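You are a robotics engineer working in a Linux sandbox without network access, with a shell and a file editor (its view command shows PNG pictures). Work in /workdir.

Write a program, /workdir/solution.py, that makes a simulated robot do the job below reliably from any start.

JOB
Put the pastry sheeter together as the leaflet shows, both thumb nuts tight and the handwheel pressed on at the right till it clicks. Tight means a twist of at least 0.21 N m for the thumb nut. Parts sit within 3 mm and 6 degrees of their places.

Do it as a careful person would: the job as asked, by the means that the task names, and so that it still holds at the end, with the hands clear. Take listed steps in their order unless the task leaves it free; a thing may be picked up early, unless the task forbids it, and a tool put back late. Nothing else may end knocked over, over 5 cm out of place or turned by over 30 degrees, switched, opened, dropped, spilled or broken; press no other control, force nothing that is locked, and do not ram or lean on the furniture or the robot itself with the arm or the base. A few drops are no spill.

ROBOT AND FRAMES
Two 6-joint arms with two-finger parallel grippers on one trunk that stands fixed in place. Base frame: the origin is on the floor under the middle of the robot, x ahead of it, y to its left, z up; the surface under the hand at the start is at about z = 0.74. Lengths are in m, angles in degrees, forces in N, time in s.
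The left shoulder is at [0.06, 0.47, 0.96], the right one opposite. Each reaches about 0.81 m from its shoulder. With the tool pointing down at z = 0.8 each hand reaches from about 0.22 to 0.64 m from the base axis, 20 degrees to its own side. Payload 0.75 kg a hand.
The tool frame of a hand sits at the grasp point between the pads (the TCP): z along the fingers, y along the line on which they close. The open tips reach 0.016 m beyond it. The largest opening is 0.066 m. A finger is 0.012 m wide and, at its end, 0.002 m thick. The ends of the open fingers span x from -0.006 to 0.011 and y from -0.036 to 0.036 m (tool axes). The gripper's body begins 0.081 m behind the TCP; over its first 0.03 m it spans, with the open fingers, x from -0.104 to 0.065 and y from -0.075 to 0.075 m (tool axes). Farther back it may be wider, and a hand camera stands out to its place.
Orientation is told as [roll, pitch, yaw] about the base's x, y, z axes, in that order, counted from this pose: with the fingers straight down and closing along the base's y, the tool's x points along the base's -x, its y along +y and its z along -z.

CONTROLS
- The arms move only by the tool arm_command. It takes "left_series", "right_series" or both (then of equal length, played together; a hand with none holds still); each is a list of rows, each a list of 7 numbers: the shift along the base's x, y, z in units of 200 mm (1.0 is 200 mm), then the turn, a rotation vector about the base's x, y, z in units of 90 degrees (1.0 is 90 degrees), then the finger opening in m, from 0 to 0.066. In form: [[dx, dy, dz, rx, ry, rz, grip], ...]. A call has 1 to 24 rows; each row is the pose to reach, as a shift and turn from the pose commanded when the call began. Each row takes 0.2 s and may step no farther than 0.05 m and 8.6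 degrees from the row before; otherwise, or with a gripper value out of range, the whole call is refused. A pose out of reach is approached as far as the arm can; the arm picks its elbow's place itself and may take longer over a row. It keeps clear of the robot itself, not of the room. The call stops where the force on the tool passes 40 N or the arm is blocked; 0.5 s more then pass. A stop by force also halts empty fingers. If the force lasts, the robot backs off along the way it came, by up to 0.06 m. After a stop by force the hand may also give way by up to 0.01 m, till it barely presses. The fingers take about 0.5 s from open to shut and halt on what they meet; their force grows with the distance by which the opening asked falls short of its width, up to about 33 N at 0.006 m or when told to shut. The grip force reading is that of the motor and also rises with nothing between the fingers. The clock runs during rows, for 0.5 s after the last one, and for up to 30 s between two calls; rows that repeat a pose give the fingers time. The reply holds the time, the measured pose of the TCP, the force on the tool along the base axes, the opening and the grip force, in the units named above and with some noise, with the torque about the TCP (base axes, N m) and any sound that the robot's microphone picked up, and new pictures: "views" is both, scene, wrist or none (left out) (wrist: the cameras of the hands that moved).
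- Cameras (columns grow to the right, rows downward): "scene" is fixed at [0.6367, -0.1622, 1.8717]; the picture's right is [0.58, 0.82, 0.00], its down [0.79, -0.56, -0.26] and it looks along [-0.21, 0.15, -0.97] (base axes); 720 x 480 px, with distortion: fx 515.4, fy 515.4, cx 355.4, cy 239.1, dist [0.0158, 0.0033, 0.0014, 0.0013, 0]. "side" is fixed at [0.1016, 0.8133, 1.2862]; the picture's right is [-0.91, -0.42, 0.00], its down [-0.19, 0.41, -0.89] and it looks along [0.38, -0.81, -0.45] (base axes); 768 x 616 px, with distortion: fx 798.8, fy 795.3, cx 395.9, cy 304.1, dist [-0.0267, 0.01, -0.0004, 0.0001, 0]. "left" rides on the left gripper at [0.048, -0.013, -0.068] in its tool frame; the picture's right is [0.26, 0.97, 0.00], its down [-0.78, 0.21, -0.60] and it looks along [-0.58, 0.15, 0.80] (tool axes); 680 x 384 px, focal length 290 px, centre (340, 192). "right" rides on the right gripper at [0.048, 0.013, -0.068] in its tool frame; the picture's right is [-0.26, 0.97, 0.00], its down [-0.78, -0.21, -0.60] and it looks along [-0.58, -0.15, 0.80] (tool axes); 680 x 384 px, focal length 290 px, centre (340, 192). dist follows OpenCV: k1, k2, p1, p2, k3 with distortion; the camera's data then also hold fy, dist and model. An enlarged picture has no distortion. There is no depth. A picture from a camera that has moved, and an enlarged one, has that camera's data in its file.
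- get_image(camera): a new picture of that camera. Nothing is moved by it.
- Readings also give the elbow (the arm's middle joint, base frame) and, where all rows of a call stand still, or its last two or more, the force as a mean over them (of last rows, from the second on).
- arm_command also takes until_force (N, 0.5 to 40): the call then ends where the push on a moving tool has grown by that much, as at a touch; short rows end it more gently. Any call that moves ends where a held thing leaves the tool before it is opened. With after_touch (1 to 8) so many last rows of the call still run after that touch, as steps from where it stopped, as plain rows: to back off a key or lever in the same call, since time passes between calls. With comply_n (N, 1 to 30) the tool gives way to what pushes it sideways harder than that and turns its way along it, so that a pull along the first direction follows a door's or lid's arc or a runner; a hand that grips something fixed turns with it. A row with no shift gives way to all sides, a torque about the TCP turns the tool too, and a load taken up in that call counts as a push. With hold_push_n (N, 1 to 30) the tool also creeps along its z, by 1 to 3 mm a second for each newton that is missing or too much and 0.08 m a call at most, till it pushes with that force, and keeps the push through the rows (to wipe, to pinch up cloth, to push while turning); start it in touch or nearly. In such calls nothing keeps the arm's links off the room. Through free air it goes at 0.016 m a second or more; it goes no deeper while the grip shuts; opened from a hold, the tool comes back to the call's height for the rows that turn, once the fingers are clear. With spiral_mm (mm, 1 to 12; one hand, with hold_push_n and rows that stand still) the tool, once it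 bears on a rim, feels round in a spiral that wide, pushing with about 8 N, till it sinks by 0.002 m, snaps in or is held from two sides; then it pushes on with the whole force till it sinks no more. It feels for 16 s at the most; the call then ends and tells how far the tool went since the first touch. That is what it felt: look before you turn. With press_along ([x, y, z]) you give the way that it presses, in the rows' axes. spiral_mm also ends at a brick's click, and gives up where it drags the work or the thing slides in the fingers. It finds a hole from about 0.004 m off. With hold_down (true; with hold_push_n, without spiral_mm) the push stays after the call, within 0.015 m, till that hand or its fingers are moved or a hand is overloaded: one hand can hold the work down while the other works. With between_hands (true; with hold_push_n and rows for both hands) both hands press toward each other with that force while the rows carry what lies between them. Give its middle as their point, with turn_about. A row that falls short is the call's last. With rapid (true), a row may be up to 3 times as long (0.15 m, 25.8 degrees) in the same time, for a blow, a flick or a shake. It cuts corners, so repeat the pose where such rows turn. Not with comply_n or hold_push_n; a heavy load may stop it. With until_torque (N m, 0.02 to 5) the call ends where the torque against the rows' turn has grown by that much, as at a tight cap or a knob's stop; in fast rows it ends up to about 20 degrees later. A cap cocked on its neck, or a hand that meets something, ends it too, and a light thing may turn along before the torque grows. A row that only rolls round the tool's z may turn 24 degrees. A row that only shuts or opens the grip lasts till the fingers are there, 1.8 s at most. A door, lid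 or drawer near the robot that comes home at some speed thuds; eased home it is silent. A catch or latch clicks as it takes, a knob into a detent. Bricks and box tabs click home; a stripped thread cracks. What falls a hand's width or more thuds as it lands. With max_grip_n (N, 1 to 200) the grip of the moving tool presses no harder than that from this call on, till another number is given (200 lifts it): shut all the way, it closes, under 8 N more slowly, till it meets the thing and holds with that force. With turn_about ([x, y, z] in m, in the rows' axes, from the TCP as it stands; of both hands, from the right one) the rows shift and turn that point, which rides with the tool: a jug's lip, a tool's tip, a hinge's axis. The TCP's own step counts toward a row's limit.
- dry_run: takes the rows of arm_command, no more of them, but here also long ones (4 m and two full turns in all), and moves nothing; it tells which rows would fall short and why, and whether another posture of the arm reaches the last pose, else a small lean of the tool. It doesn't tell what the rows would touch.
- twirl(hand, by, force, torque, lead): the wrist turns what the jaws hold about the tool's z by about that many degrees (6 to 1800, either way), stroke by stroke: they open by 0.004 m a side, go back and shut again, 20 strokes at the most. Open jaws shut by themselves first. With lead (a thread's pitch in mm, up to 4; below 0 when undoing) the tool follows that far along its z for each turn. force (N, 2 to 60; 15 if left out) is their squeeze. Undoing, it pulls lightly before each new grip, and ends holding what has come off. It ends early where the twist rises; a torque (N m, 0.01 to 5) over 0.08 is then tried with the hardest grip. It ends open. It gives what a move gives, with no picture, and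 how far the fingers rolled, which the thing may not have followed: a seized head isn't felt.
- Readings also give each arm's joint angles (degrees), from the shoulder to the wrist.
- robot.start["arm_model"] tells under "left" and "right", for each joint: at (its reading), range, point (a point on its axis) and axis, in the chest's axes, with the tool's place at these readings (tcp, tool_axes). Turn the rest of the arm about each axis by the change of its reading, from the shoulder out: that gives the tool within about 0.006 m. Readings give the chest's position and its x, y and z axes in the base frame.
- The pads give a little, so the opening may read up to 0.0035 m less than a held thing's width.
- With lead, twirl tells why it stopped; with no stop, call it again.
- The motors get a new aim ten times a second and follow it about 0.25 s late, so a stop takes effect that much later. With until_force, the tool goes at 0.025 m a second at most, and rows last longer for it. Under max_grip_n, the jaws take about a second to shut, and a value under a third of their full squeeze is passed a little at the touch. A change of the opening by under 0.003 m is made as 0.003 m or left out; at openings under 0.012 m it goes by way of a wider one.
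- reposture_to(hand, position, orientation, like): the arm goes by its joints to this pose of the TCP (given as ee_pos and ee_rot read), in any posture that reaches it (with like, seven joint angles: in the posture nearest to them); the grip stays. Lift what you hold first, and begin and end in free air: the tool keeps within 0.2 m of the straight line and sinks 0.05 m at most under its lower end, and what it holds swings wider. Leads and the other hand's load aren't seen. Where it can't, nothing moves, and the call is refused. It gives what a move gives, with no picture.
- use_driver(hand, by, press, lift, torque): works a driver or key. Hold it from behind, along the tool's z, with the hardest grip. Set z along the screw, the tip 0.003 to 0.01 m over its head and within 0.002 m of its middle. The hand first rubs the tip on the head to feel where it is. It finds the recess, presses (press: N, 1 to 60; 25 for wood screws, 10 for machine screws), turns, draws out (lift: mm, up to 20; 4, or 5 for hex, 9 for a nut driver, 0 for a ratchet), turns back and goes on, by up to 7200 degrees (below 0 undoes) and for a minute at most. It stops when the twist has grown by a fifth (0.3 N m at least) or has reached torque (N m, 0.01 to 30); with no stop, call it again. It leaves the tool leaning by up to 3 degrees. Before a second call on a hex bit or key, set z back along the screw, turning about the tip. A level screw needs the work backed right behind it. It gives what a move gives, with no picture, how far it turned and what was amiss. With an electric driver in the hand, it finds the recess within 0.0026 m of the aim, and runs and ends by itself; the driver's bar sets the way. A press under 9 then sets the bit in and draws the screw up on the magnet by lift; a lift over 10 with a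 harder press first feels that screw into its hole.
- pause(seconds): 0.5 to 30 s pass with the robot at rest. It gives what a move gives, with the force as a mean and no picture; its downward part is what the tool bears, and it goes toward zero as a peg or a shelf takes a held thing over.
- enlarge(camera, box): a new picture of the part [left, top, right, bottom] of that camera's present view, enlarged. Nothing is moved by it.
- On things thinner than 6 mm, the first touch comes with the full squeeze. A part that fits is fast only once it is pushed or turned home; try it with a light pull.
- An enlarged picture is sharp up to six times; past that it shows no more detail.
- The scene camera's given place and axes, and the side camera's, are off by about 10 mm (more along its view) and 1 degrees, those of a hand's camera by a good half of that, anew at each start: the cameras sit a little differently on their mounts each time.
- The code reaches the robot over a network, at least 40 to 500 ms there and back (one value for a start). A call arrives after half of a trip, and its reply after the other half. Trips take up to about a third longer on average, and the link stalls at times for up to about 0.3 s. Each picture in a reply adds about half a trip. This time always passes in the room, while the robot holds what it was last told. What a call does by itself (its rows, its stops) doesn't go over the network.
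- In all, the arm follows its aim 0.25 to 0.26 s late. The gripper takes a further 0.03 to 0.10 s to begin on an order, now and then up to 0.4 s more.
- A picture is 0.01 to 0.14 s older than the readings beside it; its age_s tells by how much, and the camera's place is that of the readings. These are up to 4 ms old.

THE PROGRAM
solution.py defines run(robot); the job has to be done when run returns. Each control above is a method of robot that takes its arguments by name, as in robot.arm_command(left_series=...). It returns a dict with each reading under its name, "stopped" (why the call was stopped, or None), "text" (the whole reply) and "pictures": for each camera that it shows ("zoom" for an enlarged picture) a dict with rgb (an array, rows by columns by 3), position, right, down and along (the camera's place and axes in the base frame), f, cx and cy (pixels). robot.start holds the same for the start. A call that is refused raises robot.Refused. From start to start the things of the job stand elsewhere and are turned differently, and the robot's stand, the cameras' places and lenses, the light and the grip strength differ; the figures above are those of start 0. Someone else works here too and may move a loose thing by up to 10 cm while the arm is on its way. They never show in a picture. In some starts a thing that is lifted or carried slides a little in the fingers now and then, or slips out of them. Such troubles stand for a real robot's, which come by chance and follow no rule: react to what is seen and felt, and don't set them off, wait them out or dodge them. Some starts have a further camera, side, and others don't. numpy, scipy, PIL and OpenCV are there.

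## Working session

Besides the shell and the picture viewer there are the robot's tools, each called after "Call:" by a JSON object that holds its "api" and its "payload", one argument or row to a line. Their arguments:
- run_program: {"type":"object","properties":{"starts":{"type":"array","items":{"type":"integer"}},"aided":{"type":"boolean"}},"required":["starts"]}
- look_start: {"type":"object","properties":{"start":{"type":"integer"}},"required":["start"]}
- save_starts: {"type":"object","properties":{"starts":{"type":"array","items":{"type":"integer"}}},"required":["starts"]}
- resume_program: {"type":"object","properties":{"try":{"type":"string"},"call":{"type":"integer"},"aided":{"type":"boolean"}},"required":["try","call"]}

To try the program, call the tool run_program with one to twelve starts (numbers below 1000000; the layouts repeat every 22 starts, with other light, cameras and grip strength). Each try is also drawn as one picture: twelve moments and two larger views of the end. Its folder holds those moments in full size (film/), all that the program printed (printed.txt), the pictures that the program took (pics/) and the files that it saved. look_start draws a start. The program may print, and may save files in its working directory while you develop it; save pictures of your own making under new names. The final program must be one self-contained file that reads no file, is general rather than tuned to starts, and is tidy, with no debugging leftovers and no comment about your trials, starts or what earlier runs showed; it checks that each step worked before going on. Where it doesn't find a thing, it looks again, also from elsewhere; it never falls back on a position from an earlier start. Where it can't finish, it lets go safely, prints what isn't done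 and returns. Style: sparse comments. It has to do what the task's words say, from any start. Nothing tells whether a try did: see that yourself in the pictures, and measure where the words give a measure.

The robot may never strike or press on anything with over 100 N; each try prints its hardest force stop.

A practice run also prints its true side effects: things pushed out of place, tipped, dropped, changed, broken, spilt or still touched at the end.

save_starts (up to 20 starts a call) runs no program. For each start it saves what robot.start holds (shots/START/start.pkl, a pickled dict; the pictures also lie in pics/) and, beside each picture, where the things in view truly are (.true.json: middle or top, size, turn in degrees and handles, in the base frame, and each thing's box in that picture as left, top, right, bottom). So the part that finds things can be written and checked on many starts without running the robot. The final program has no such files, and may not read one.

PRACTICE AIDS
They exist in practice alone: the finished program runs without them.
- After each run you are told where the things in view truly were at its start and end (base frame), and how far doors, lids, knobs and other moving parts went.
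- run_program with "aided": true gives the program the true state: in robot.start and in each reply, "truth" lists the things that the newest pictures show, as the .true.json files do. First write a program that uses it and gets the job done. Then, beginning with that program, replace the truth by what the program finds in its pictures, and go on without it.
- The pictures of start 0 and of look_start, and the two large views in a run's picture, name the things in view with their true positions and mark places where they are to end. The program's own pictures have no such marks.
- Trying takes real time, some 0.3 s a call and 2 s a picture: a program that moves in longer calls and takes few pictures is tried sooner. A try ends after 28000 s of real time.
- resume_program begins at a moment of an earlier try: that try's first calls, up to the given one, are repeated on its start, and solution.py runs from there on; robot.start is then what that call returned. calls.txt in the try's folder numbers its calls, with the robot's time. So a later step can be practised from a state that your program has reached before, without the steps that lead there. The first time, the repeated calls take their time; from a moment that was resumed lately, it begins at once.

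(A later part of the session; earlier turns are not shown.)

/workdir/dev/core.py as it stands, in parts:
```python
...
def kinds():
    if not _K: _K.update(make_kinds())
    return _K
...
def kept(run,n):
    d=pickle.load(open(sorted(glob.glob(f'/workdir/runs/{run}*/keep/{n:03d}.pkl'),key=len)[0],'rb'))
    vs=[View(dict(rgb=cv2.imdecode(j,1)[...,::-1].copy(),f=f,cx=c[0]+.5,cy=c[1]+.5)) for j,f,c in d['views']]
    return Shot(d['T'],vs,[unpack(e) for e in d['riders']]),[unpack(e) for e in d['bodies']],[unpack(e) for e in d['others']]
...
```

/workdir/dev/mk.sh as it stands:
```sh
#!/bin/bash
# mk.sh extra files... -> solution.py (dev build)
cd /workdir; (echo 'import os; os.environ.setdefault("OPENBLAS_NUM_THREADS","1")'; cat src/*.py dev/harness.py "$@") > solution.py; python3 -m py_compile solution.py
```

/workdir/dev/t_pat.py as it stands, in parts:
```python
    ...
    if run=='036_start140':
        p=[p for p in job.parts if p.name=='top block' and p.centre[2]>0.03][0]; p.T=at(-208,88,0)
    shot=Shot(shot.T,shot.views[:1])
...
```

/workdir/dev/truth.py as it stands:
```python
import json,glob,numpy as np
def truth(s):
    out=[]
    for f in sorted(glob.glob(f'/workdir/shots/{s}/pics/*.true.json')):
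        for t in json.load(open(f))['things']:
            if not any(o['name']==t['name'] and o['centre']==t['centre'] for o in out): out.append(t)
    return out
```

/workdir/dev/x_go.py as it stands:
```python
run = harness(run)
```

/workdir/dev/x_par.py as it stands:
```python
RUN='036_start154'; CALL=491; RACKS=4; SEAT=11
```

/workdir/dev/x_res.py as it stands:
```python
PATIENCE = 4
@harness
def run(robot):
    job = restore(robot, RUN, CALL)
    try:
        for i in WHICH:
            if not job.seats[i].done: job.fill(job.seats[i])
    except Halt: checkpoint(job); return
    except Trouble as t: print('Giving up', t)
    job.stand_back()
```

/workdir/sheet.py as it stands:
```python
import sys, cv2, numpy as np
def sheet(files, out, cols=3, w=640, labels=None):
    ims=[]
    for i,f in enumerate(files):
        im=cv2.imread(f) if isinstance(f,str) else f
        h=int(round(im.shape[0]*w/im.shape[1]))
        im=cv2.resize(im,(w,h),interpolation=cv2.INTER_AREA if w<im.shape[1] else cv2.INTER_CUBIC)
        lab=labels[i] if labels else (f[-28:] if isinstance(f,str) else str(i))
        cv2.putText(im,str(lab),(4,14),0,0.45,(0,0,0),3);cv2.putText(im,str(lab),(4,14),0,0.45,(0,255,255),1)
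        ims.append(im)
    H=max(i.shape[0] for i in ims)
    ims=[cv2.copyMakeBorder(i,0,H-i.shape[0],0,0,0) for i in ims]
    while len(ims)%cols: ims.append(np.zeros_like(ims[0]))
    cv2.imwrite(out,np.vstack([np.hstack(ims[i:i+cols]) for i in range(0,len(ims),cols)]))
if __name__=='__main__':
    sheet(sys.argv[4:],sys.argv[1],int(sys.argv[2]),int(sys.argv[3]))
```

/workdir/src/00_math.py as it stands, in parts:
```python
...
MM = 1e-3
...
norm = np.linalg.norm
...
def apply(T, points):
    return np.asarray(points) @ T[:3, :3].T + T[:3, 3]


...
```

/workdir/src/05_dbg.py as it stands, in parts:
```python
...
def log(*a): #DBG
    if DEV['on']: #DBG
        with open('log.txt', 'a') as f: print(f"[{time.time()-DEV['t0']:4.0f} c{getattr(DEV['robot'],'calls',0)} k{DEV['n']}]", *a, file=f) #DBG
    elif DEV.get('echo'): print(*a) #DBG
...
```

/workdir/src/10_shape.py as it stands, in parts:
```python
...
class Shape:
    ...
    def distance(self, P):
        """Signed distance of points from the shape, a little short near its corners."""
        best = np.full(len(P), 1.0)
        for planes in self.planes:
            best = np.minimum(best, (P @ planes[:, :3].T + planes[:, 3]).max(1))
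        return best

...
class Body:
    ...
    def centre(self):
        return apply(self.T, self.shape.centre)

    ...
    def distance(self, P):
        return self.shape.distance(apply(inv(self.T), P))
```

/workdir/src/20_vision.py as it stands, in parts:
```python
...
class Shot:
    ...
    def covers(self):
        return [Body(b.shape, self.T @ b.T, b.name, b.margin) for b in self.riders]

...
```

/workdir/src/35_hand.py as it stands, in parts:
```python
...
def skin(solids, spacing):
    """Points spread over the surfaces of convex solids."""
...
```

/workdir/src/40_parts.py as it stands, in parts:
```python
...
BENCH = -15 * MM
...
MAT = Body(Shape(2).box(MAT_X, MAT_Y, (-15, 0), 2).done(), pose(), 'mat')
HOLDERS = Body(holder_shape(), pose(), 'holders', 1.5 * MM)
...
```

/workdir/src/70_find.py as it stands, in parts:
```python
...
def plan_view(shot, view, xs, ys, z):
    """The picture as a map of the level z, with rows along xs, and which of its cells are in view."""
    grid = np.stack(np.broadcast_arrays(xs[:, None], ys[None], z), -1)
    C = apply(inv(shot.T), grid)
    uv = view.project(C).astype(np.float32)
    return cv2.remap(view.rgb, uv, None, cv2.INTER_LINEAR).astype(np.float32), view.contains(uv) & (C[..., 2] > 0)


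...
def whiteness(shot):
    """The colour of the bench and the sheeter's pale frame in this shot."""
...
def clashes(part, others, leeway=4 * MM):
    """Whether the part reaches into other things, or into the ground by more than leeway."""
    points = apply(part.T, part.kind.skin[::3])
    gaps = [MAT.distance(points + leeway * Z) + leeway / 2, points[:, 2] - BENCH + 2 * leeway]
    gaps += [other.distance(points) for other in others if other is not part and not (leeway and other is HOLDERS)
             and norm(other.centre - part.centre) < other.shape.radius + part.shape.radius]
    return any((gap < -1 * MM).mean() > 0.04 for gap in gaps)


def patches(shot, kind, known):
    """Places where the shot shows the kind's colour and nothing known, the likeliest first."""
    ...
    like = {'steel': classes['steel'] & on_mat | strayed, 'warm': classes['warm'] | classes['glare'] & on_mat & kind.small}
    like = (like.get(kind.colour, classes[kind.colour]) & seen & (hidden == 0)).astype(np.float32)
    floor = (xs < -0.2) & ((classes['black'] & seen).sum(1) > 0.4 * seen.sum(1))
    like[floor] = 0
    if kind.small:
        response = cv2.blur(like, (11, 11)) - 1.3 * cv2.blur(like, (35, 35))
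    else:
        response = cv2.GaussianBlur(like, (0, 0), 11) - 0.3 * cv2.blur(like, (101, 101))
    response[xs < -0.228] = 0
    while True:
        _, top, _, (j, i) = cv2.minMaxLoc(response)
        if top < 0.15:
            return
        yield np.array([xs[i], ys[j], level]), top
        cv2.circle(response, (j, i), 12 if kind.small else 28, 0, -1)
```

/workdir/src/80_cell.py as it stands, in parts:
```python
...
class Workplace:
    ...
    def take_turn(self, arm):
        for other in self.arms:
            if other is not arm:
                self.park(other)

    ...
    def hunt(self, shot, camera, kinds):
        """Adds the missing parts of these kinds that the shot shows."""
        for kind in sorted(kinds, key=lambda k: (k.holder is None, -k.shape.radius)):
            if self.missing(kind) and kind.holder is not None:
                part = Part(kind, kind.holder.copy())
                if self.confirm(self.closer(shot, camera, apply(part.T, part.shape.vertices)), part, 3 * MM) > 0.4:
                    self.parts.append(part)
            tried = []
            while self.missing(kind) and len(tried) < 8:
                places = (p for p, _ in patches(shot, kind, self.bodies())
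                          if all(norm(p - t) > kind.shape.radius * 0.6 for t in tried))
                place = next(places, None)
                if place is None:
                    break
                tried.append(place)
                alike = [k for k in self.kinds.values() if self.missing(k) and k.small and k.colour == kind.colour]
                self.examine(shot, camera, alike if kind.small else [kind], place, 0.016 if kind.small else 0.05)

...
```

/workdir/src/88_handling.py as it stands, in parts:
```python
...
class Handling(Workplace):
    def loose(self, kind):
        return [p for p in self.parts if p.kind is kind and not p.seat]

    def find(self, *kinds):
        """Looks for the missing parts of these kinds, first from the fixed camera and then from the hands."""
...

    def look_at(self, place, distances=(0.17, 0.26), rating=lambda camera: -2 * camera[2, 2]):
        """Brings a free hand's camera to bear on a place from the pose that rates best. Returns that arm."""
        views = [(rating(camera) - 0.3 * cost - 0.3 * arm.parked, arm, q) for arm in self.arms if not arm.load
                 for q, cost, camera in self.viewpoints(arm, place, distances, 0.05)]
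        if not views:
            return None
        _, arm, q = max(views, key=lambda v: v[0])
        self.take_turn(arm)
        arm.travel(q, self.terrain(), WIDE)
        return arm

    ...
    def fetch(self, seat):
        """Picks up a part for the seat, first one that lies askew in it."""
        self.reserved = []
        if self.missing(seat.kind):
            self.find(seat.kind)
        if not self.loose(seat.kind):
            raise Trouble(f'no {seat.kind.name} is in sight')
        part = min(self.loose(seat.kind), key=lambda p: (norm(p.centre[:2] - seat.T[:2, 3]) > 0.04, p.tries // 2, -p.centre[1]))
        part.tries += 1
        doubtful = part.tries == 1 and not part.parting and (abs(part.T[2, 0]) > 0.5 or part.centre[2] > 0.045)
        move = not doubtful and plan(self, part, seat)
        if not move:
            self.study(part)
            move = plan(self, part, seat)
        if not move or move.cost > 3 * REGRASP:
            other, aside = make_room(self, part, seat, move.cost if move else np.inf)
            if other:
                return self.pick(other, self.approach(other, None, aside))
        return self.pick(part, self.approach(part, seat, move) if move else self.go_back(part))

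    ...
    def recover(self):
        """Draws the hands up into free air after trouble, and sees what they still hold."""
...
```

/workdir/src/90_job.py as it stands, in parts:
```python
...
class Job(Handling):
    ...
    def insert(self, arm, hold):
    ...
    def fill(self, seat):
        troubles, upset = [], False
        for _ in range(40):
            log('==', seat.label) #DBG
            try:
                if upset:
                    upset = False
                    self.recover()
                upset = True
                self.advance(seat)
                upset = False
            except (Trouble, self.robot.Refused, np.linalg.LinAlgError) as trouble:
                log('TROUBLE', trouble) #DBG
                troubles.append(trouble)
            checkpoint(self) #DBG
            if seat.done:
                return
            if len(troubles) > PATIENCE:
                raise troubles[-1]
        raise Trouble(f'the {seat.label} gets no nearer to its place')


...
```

View /workdir/v/a.png

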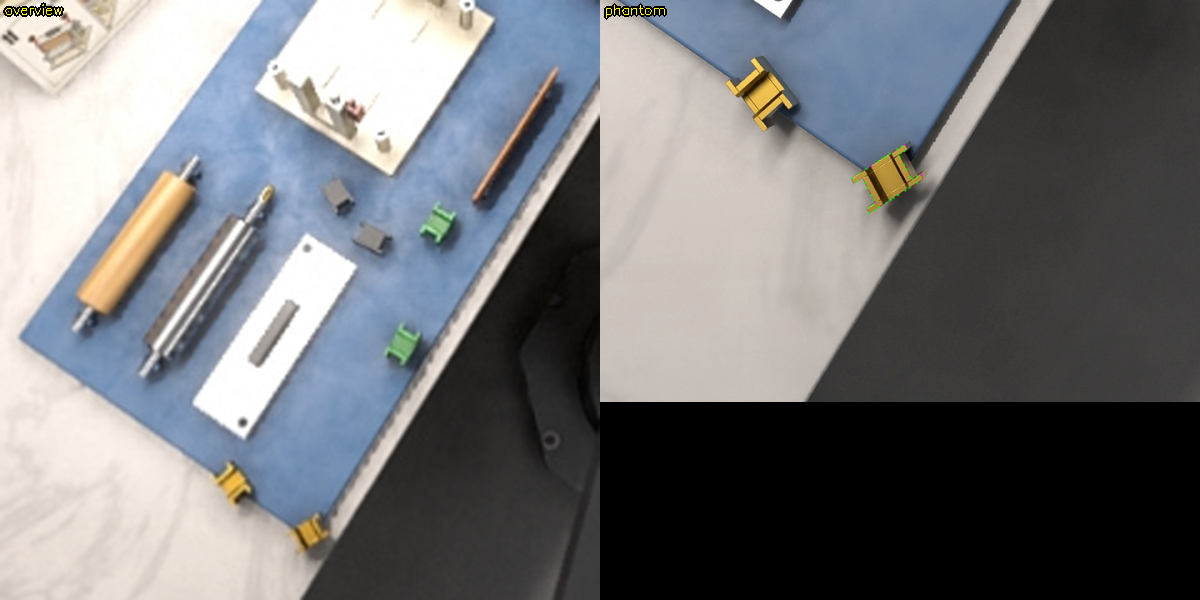

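```bash
cd /workdir/dev; cat > t_1252.py <<'E'
from core import *
sh,b,o=kept('047_start1252',15)
_,_,known=kept('047_start1252',27)
k=kinds()['top block']
for p,top in itertools.islice(patches(sh,k,known),14): print((p/MM).round(),round(top,2))
xs,ys=np.arange(-0.075,-0.02,0.004),np.arange(0.12,0.18,0.004)
im,_=plan_view(sh,sh.views[0],xs,ys,0.008); w=whiteness(sh); print(w)
r,g,bl=np.moveaxis((im+6)/(w+6),-1,0)
print((np.log(r/bl)*100).astype(int))
print([ (x.name, x.centre.round(2)) for x in sh.covers()])
E
python t_1252.py; cat t_pat.py
```

```text
[-216. -552.    8.] 0.45
[-218.  430.    8.] 0.43
[ -62. -652.    8.] 0.42
[-142.  426.    8.] 0.41
[-216. -512.    8.] 0.38
[-218. -470.    8.] 0.36
[-218. -340.    8.] 0.32
[-54. 146.   8.] 0.3
[ -48. -672.    8.] 0.28
[-20. 260.   8.] 0.23
[-218. -444.    8.] 0.21
[-10. 282.   8.] 0.2
[-146. -400.    8.] 0.2
[ 60. 262.   8.] 0.19
[254. 250. 242.]
[[-40 -42 -45 -45 -44 -42 -40 -42 -42 -40 -37 -32 -31 -30 -32]
 [-44 -46 -46 -45 -42 -40 -40 -39 -38 -37 -37 -34 -30 -30 -31]
 [-44 -46 -46 -45 -40 -35 -42 -34 -38 -38 -40 -34 -31 -30 -30]
 [-42 -44 -46 -44 -32 -17 -25 -30 -27 -33 -36 -33 -32 -32 -31]
 [-40 -41 -43 -40 -23  -8 -10 -14 -14 -22 -32 -32 -32 -31 -30]
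 [-36 -38 -39 -36 -15  -2   0  -1  -2  -9 -24 -30 -31 -31 -31]
 [-35 -37 -37 -24  -7   1   0   0  -1 -15 -26 -31 -30 -32 -31]
 [-35 -35 -30 -15  -1   0   1   1  -6 -19 -29 -31 -31 -31 -32]
 [-36 -34 -24  -8  -1   0   2   0 -10 -29 -32 -31 -31 -31 -30]
 [-35 -32 -21 -10  -4  -2  -2  -2 -20 -31 -34 -34 -32 -31 -30]
 [-36 -31 -27 -23 -19 -13  -9 -11 -26 -36 -36 -35 -35 -32 -30]
 [-37 -32 -32 -33 -31 -28 -17 -23 -31 -36 -35 -36 -36 -34 -33]
 [-37 -36 -36 -36 -36 -34 -32 -34 -38 -37 -34 -36 -36 -35 -33]
 [-37 -36 -35 -35 -38 -39 -37 -40 -39 -39 -36 -34 -36 -36 -34]]
[('fingers', array([-0.42,  0.66,  0.32])), ('palm', array([-0.44,  0.65,  0.43])), ('forearm', array([-0.58,  0.52,  0.47])), ('fingers', array([-0.14, -0.46,  0.33])), ('palm', array([-0.16, -0.46,  0.45])), ('forearm', array([-0.35, -0.4 ,  0.49]))]
from core import *
import re
rows=[]
for run in sorted(glob.glob('/workdir/runs/03[2-9]_*')+glob.glob('/workdir/runs/04*_*')):
    run=os.path.basename(run)
    try:
        l=[l for l in open(f'/workdir/runs/{run}/log.txt') if 'overview' in l][0]
        n=int(re.search(r' k(\d+)\]',l).group(1))+1; c=cks(run)[0]
        if c>130: continue
        job=job_at(run,c); shot,_,_=kept(run,n)
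    except Exception as e: continue
    if run=='036_start140':
        p=[p for p in job.parts if p.name=='top block' and p.centre[2]>0.03][0]; p.T=at(-208,88,0)
    shot=Shot(shot.T,shot.views[:1])
    if hasattr(job,'from_above'):
        for a in job.arms: a.q=a.PARKED.copy()
        shot.riders=job.from_above(shot.views[0]).riders
    for p in job.parts:
        if p.kind.holder is not None: continue
        ps=list(itertools.islice(patches(shot,p.kind,job.bodies(p)),12))
        r=[(k,t) for k,(pl,t) in enumerate(ps) if norm(pl[:2]-p.centre[:2])<(0.016 if p.kind.small else 0.05)]
        k,t=r[0] if r else (99,0)
        other=max([t2 for pl,t2 in ps if norm(pl[:2]-p.centre[:2])>0.1]+[0])
        rows.append((t-other,run,p.name,(p.centre/MM).round(),k,round(t,2),round(other,2)))
rows.sort(key=lambda r:r[0])
print(len(rows),'rank>0:',sum(r[4]>0 for r in rows),'rank>2:',sum(r[4]>2 for r in rows))
for r in rows[:int(sys.argv[1]) if len(sys.argv)>1 else 14]: print(*r[1:])
```

```bash
cd /workdir/dev; (time python t_pat.py 8) 2>&1 | grep -v "^$\|user\|sys"; cd ..; python - <<'E'
import sys; sys.path.insert(0,'/workdir/dev'); from ed import sub
sub('70', """    response[xs < -0.228] = 0
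""", """    response -= np.minimum(2 * cell * cv2.distanceTransform((~on_mat).astype(np.uint8), cv2.DIST_L2, 3), 0.15)
    response[xs < -0.228] = 0
""")
sub('70', "        if top < 0.15:\n", "        if top < 0.12:\n")
sub('70', """    points = apply(part.T, part.kind.skin[::3])
""", """    points = apply(part.T, part.kind.skin[::3])
    if part.kind.small and any(o is not part and o.shape.radius < 0.035 and norm(o.centre - part.centre) < 0.012 for o in others):
        return True
""")
sub('80', "len(tried) < 8", "len(tried) < 12")
sub('88', """        if not self.loose(seat.kind):
            raise Trouble""", """        if not self.loose(seat.kind):
            # It may have been taken for another part, so all loose ones are looked for anew.
            self.take_turn(None)
            self.parts = [p for p in self.parts if p.seat]
            raise Trouble""")
E
cd dev; python t_pat.py 8; grep -n "def bodies" -A6 ../src/80_cell.py;  grep -n "def take_turn" -A14 ../src/80_cell.py
```

```text
998 rank>0: 20 rank>2: 11
035_start146 thumb nut [-80. -77.  52.] 99 0 0.74
032_start76 thumb nut [280. 274.  -0.] 99 0 0.72
047_start1252 top block [-204.  421.   13.] 99 0 0.45
047_start1252 lower bearing [-204.  421.   13.] 99 0 0.29
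035_start146 lower bearing [-64. 161.  12.] 5 0.48 0.74
039_start159 thumb nut [-160. -300.    9.] 1 0.5 0.76
035_start147 top block [ 21. 457.  -5.] 5 0.3 0.46
036_start143 top block [-109.  153.   13.] 3 0.37 0.47
real	5m26.693s
Still running in the background as job /tmp/bash_jobs.1000/470cbdabfd0a (pid 4409).
```

```bash
tail -n +11 /tmp/bash_jobs.1000/470cbdabfd0a/stdout; cat /tmp/bash_jobs.1000/470cbdabfd0a/stderr; cd /workdir/dev; python - <<'E'
from core import *
sh,b,o=kept('047_start1252',15)
_,_,known=kept('047_start1252',27)
k=kinds()['top block']
for p,top in itertools.islice(patches(sh,k,known),6): print((p/MM).round(),round(top,2))
s2,b2,o2=kept('047_start1252',41); print(clashes(b2[0],o2))
print({k.name:round(k.shape.radius,3) for k in kinds().values()})
E
```

```text
998 rank>0: 19 rank>2: 10
032_start76 thumb nut [280. 274.  -0.] 99 0 0.72
035_start146 thumb nut [-80. -77.  52.] 99 0 0.65
047_start1252 top block [-204.  421.   13.] 99 0 0.32
047_start1252 lower bearing [-204.  421.   13.] 99 0 0.29
039_start159 thumb nut [-160. -300.    9.] 1 0.5 0.71
035_start146 lower bearing [-64. 161.  12.] 5 0.48 0.64
035_start147 top block [ 21. 457.  -5.] 3 0.35 0.42
036_start143 top block [-109.  153.   13.] 1 0.37 0.43
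34:    def bodies(self, *without):
35-        return [b for b in [FRAME, HOLDERS] + self.parts if b not in without]
36-
37-    def terrain(self, *without):
38-        return Terrain(self.bodies(*without) + [MAT, LEAFLET, self.trunk])
39-
40-    def park(self, arm):
44:    def take_turn(self, arm):
45-        for other in self.arms:
46-            if other is not arm:
47-                self.park(other)
48-
49-    def viewpoints(self, arm, target, distances, floor, count=1500):
50-        """Readings at which the hand's camera looks at target past the fingers, well above the level floor."""
51-        rng = np.random.default_rng(len(arm.model.sightings))
52-        sight = Rotation.from_euler('zyz', rng.uniform([-180, 0, -180], [180, 58, 180], (count, 3)), True).as_matrix()
53-        seen_at = np.column_stack([rng.uniform(-0.35, 0.35, count), rng.uniform(-0.38, -0.22, count), np.ones(count)])
54-        cameras = np.tile(np.eye(4), (count, 1, 1))
55-        cameras[:, :3, :3] = sight @ DOWN @ Rotation.from_rotvec(np.cross(unit(seen_at), Z)).as_matrix()
56-        cameras[:, :3, 3] = target + sight[:, :, 2] * rng.uniform(*distances, (count, 1))
57-        tools = cameras @ inv(arm.model.mount)
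58-        arm.fix = np.eye(4)
[-142.  426.    8.] 0.4
[-218.  430.    8.] 0.39
[-54. 146.   8.] 0.3
[-216. -552.    8.] 0.3
[-218. -340.    8.] 0.29
[ -62. -652.    8.] 0.27
True
{'lower bearing': np.float64(0.024), 'gap block': np.float64(0.029), 'top block': np.float64(0.024), 'steel roller': np.float64(0.108), 'wooden roller': np.float64(0.1), 'dough table': np.float64(0.09), 'flour pan': np.float64(0.078), 'finger guard': np.float64(0.083), 'bridge plate': np.float64(0.102), 'thumb nut': np.float64(0.017), 'handwheel': np.float64(0.042)}
```

```bash
cd /workdir; python - <<'E'
import sys; sys.path.insert(0,'/workdir/dev'); from ed import sub
sub('88', """            # It may have been taken for another part, so all loose ones are looked for anew.
            self.take_turn(None)
            self.parts = [p for p in self.parts if p.seat]
""", "")
sub('88', """    def look_at(self, place,""", """    def take_stock(self, kind):
        \"\"\"Finds the loose parts of all other kinds anew, in case one has been moved or mistaken.\"\"\"
        self.take_turn(None)
        self.parts = [p for p in self.parts if p.seat or p.kind is kind]
        self.find()

    def look_at(self, place,""")
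sub('90', """                    self.recover()
""", """                    self.recover()
                    if len(troubles) % 3 == 0 and not any(arm.load for arm in self.arms):
                        self.take_stock(seat.kind)
""")
sub('70', """    points = apply(part.T, part.kind.skin[::3])
    if part.kind.small and any(o is not part and o.shape.radius < 0.035 and norm(o.centre - part.centre) < 0.012 for o in others):
        return True
    gaps = [MAT.distance(points + leeway * Z) + leeway / 2, points[:, 2] - BENCH + 2 * leeway]
    gaps += [other.distance(points) for other in others if other is not part and not (leeway and other is HOLDERS)
             and norm(other.centre - part.centre) < other.shape.radius + part.shape.radius]
""", """    points = apply(part.T, part.kind.skin[::3])
    gaps = [MAT.distance(points + leeway * Z) + leeway / 2, points[:, 2] - BENCH + 2 * leeway]
    for other in others:
        apart, span = norm(other.centre - part.centre), other.shape.radius + part.shape.radius
        if other is not part and not (leeway and other is HOLDERS) and apart < span:
            if span < 0.06 and apart < 0.012:
                return True
            gaps.append(other.distance(points))
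""")
E
grep -h "== right lower bearing\|TROUBLE" runs/047_start1252/log.txt | head -8; ls runs/047_start1252/ck_* | tr '\n' ' '; echo "RUN='047_start1252'; CALL=338; WHICH=[2]" > dev/x_par.py; dev/mk.sh dev/x_par.py dev/x_res.py
```

```text
[ 444 c125 k62] TROUBLE the flour pan does not sit right
[ 660 c199 k89] TROUBLE the lower bearing is no longer where it was
[ 934 c280 k125] == right lower bearing
[1132 c338 k154] TROUBLE no lower bearing is in sight
[1132 c338 k154] == right lower bearing
[1323 c396 k183] TROUBLE no lower bearing is in sight
[1323 c396 k183] == right lower bearing
[1511 c453 k211] TROUBLE no lower bearing is in sight
runs/047_start1252/ck_125.pkl runs/047_start1252/ck_137.pkl runs/047_start1252/ck_170.pkl runs/047_start1252/ck_184.pkl runs/047_start1252/ck_195.pkl runs/047_start1252/ck_199.pkl runs/047_start1252/ck_268.pkl runs/047_start1252/ck_280.pkl runs/047_start1252/ck_338.pkl runs/047_start1252/ck_396.pkl runs/047_start1252/ck_453.pkl runs/047_start1252/ck_512.pkl runs/047_start1252/ck_571.pkl runs/047_start1252/ck_630.pkl runs/047_start1252/ck_687.pkl runs/047_start1252/ck_744.pkl runs/047_start1252/ck_802.pkl runs/047_start1252/ck_81.pkl runs/047_start1252/ck_89.pkl 
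```

Call:
{"api": "resume_program", "payload": {
  "try": "047_start1252",
  "call": 338
}}

```text
start 1252: the program ran to its end; ended at 1020 s after 240 calls; force stops 0; side effects: none; picture: runs/048_start1252/film.png
truly, at the start (base frame, m): flour pan middle [0.341, -0.461, 0.763], turned -104.0 degrees; lower bearing middle [0.408, 0.298, 0.768], turned 139.0 degrees; lower bearing middle [0.491, 0.279, 0.768], turned -121.0 degrees; gap block middle [0.383, -0.01, 0.775], turned 167.0 degrees; gap block middle [0.379, 0.111, 0.775], turned 168.0 degrees; top block middle [0.442, 0.022, 0.768], turned -98.0 degrees; top block middle [0.49, -0.009, 0.768], turned -128.0 degrees; steel roller middle [0.58, 0.109, 0.777], turned -14.0 degrees; wooden roller middle [0.66, 0.097, 0.777], turned -14.0 degrees; dough table middle [0.426, -0.452, 0.766], turned -104.0 degrees; dough table middle [0.558, -0.525, 0.765], turned -59.0 degrees; finger guard middle [0.336, -0.119, 0.777], turned -104.0 degrees; bridge plate middle [0.501, 0.138, 0.777], turned -104.0 degrees; thumb nut middle [0.215, -0.453, 0.764], turned -55.0 degrees; thumb nut middle [0.256, -0.502, 0.764], turned -27.0 degrees; handwheel middle [0.308, -0.317, 0.793], turned -14.0 degrees
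truly, at the end (base frame, m): flour pan middle [0.501, -0.162, 0.778], turned 75.0 degrees; lower bearing middle [0.48, -0.244, 0.808], turned 76.0 degrees; lower bearing middle [0.522, -0.079, 0.808], turned 75.0 degrees; gap block middle [0.383, -0.01, 0.775], turned 167.0 degrees; gap block middle [0.379, 0.111, 0.775], turned 168.0 degrees; top block middle [0.442, 0.022, 0.768], turned -98.0 degrees; top block middle [0.49, -0.009, 0.768], turned -128.0 degrees; steel roller middle [0.58, 0.109, 0.777], turned -14.0 degrees; wooden roller middle [0.66, 0.097, 0.777], turned -14.0 degrees; dough table middle [0.426, -0.452, 0.766], turned -104.0 degrees; dough table middle [0.558, -0.525, 0.765], turned -59.0 degrees; finger guard middle [0.336, -0.119, 0.777], turned -104.0 degrees; bridge plate middle [0.501, 0.138, 0.777], turned -104.0 degrees; thumb nut middle [0.215, -0.453, 0.764], turned -55.0 degrees; thumb nut middle [0.256, -0.502, 0.764], turned -27.0 degrees; handwheel middle [0.308, -0.317, 0.793], turned -14.0 degrees
```

```bash
cd /workdir; cp -r src src_bak_049; dev/mk.sh dev/x_go.py
```

```text
(no output)
```

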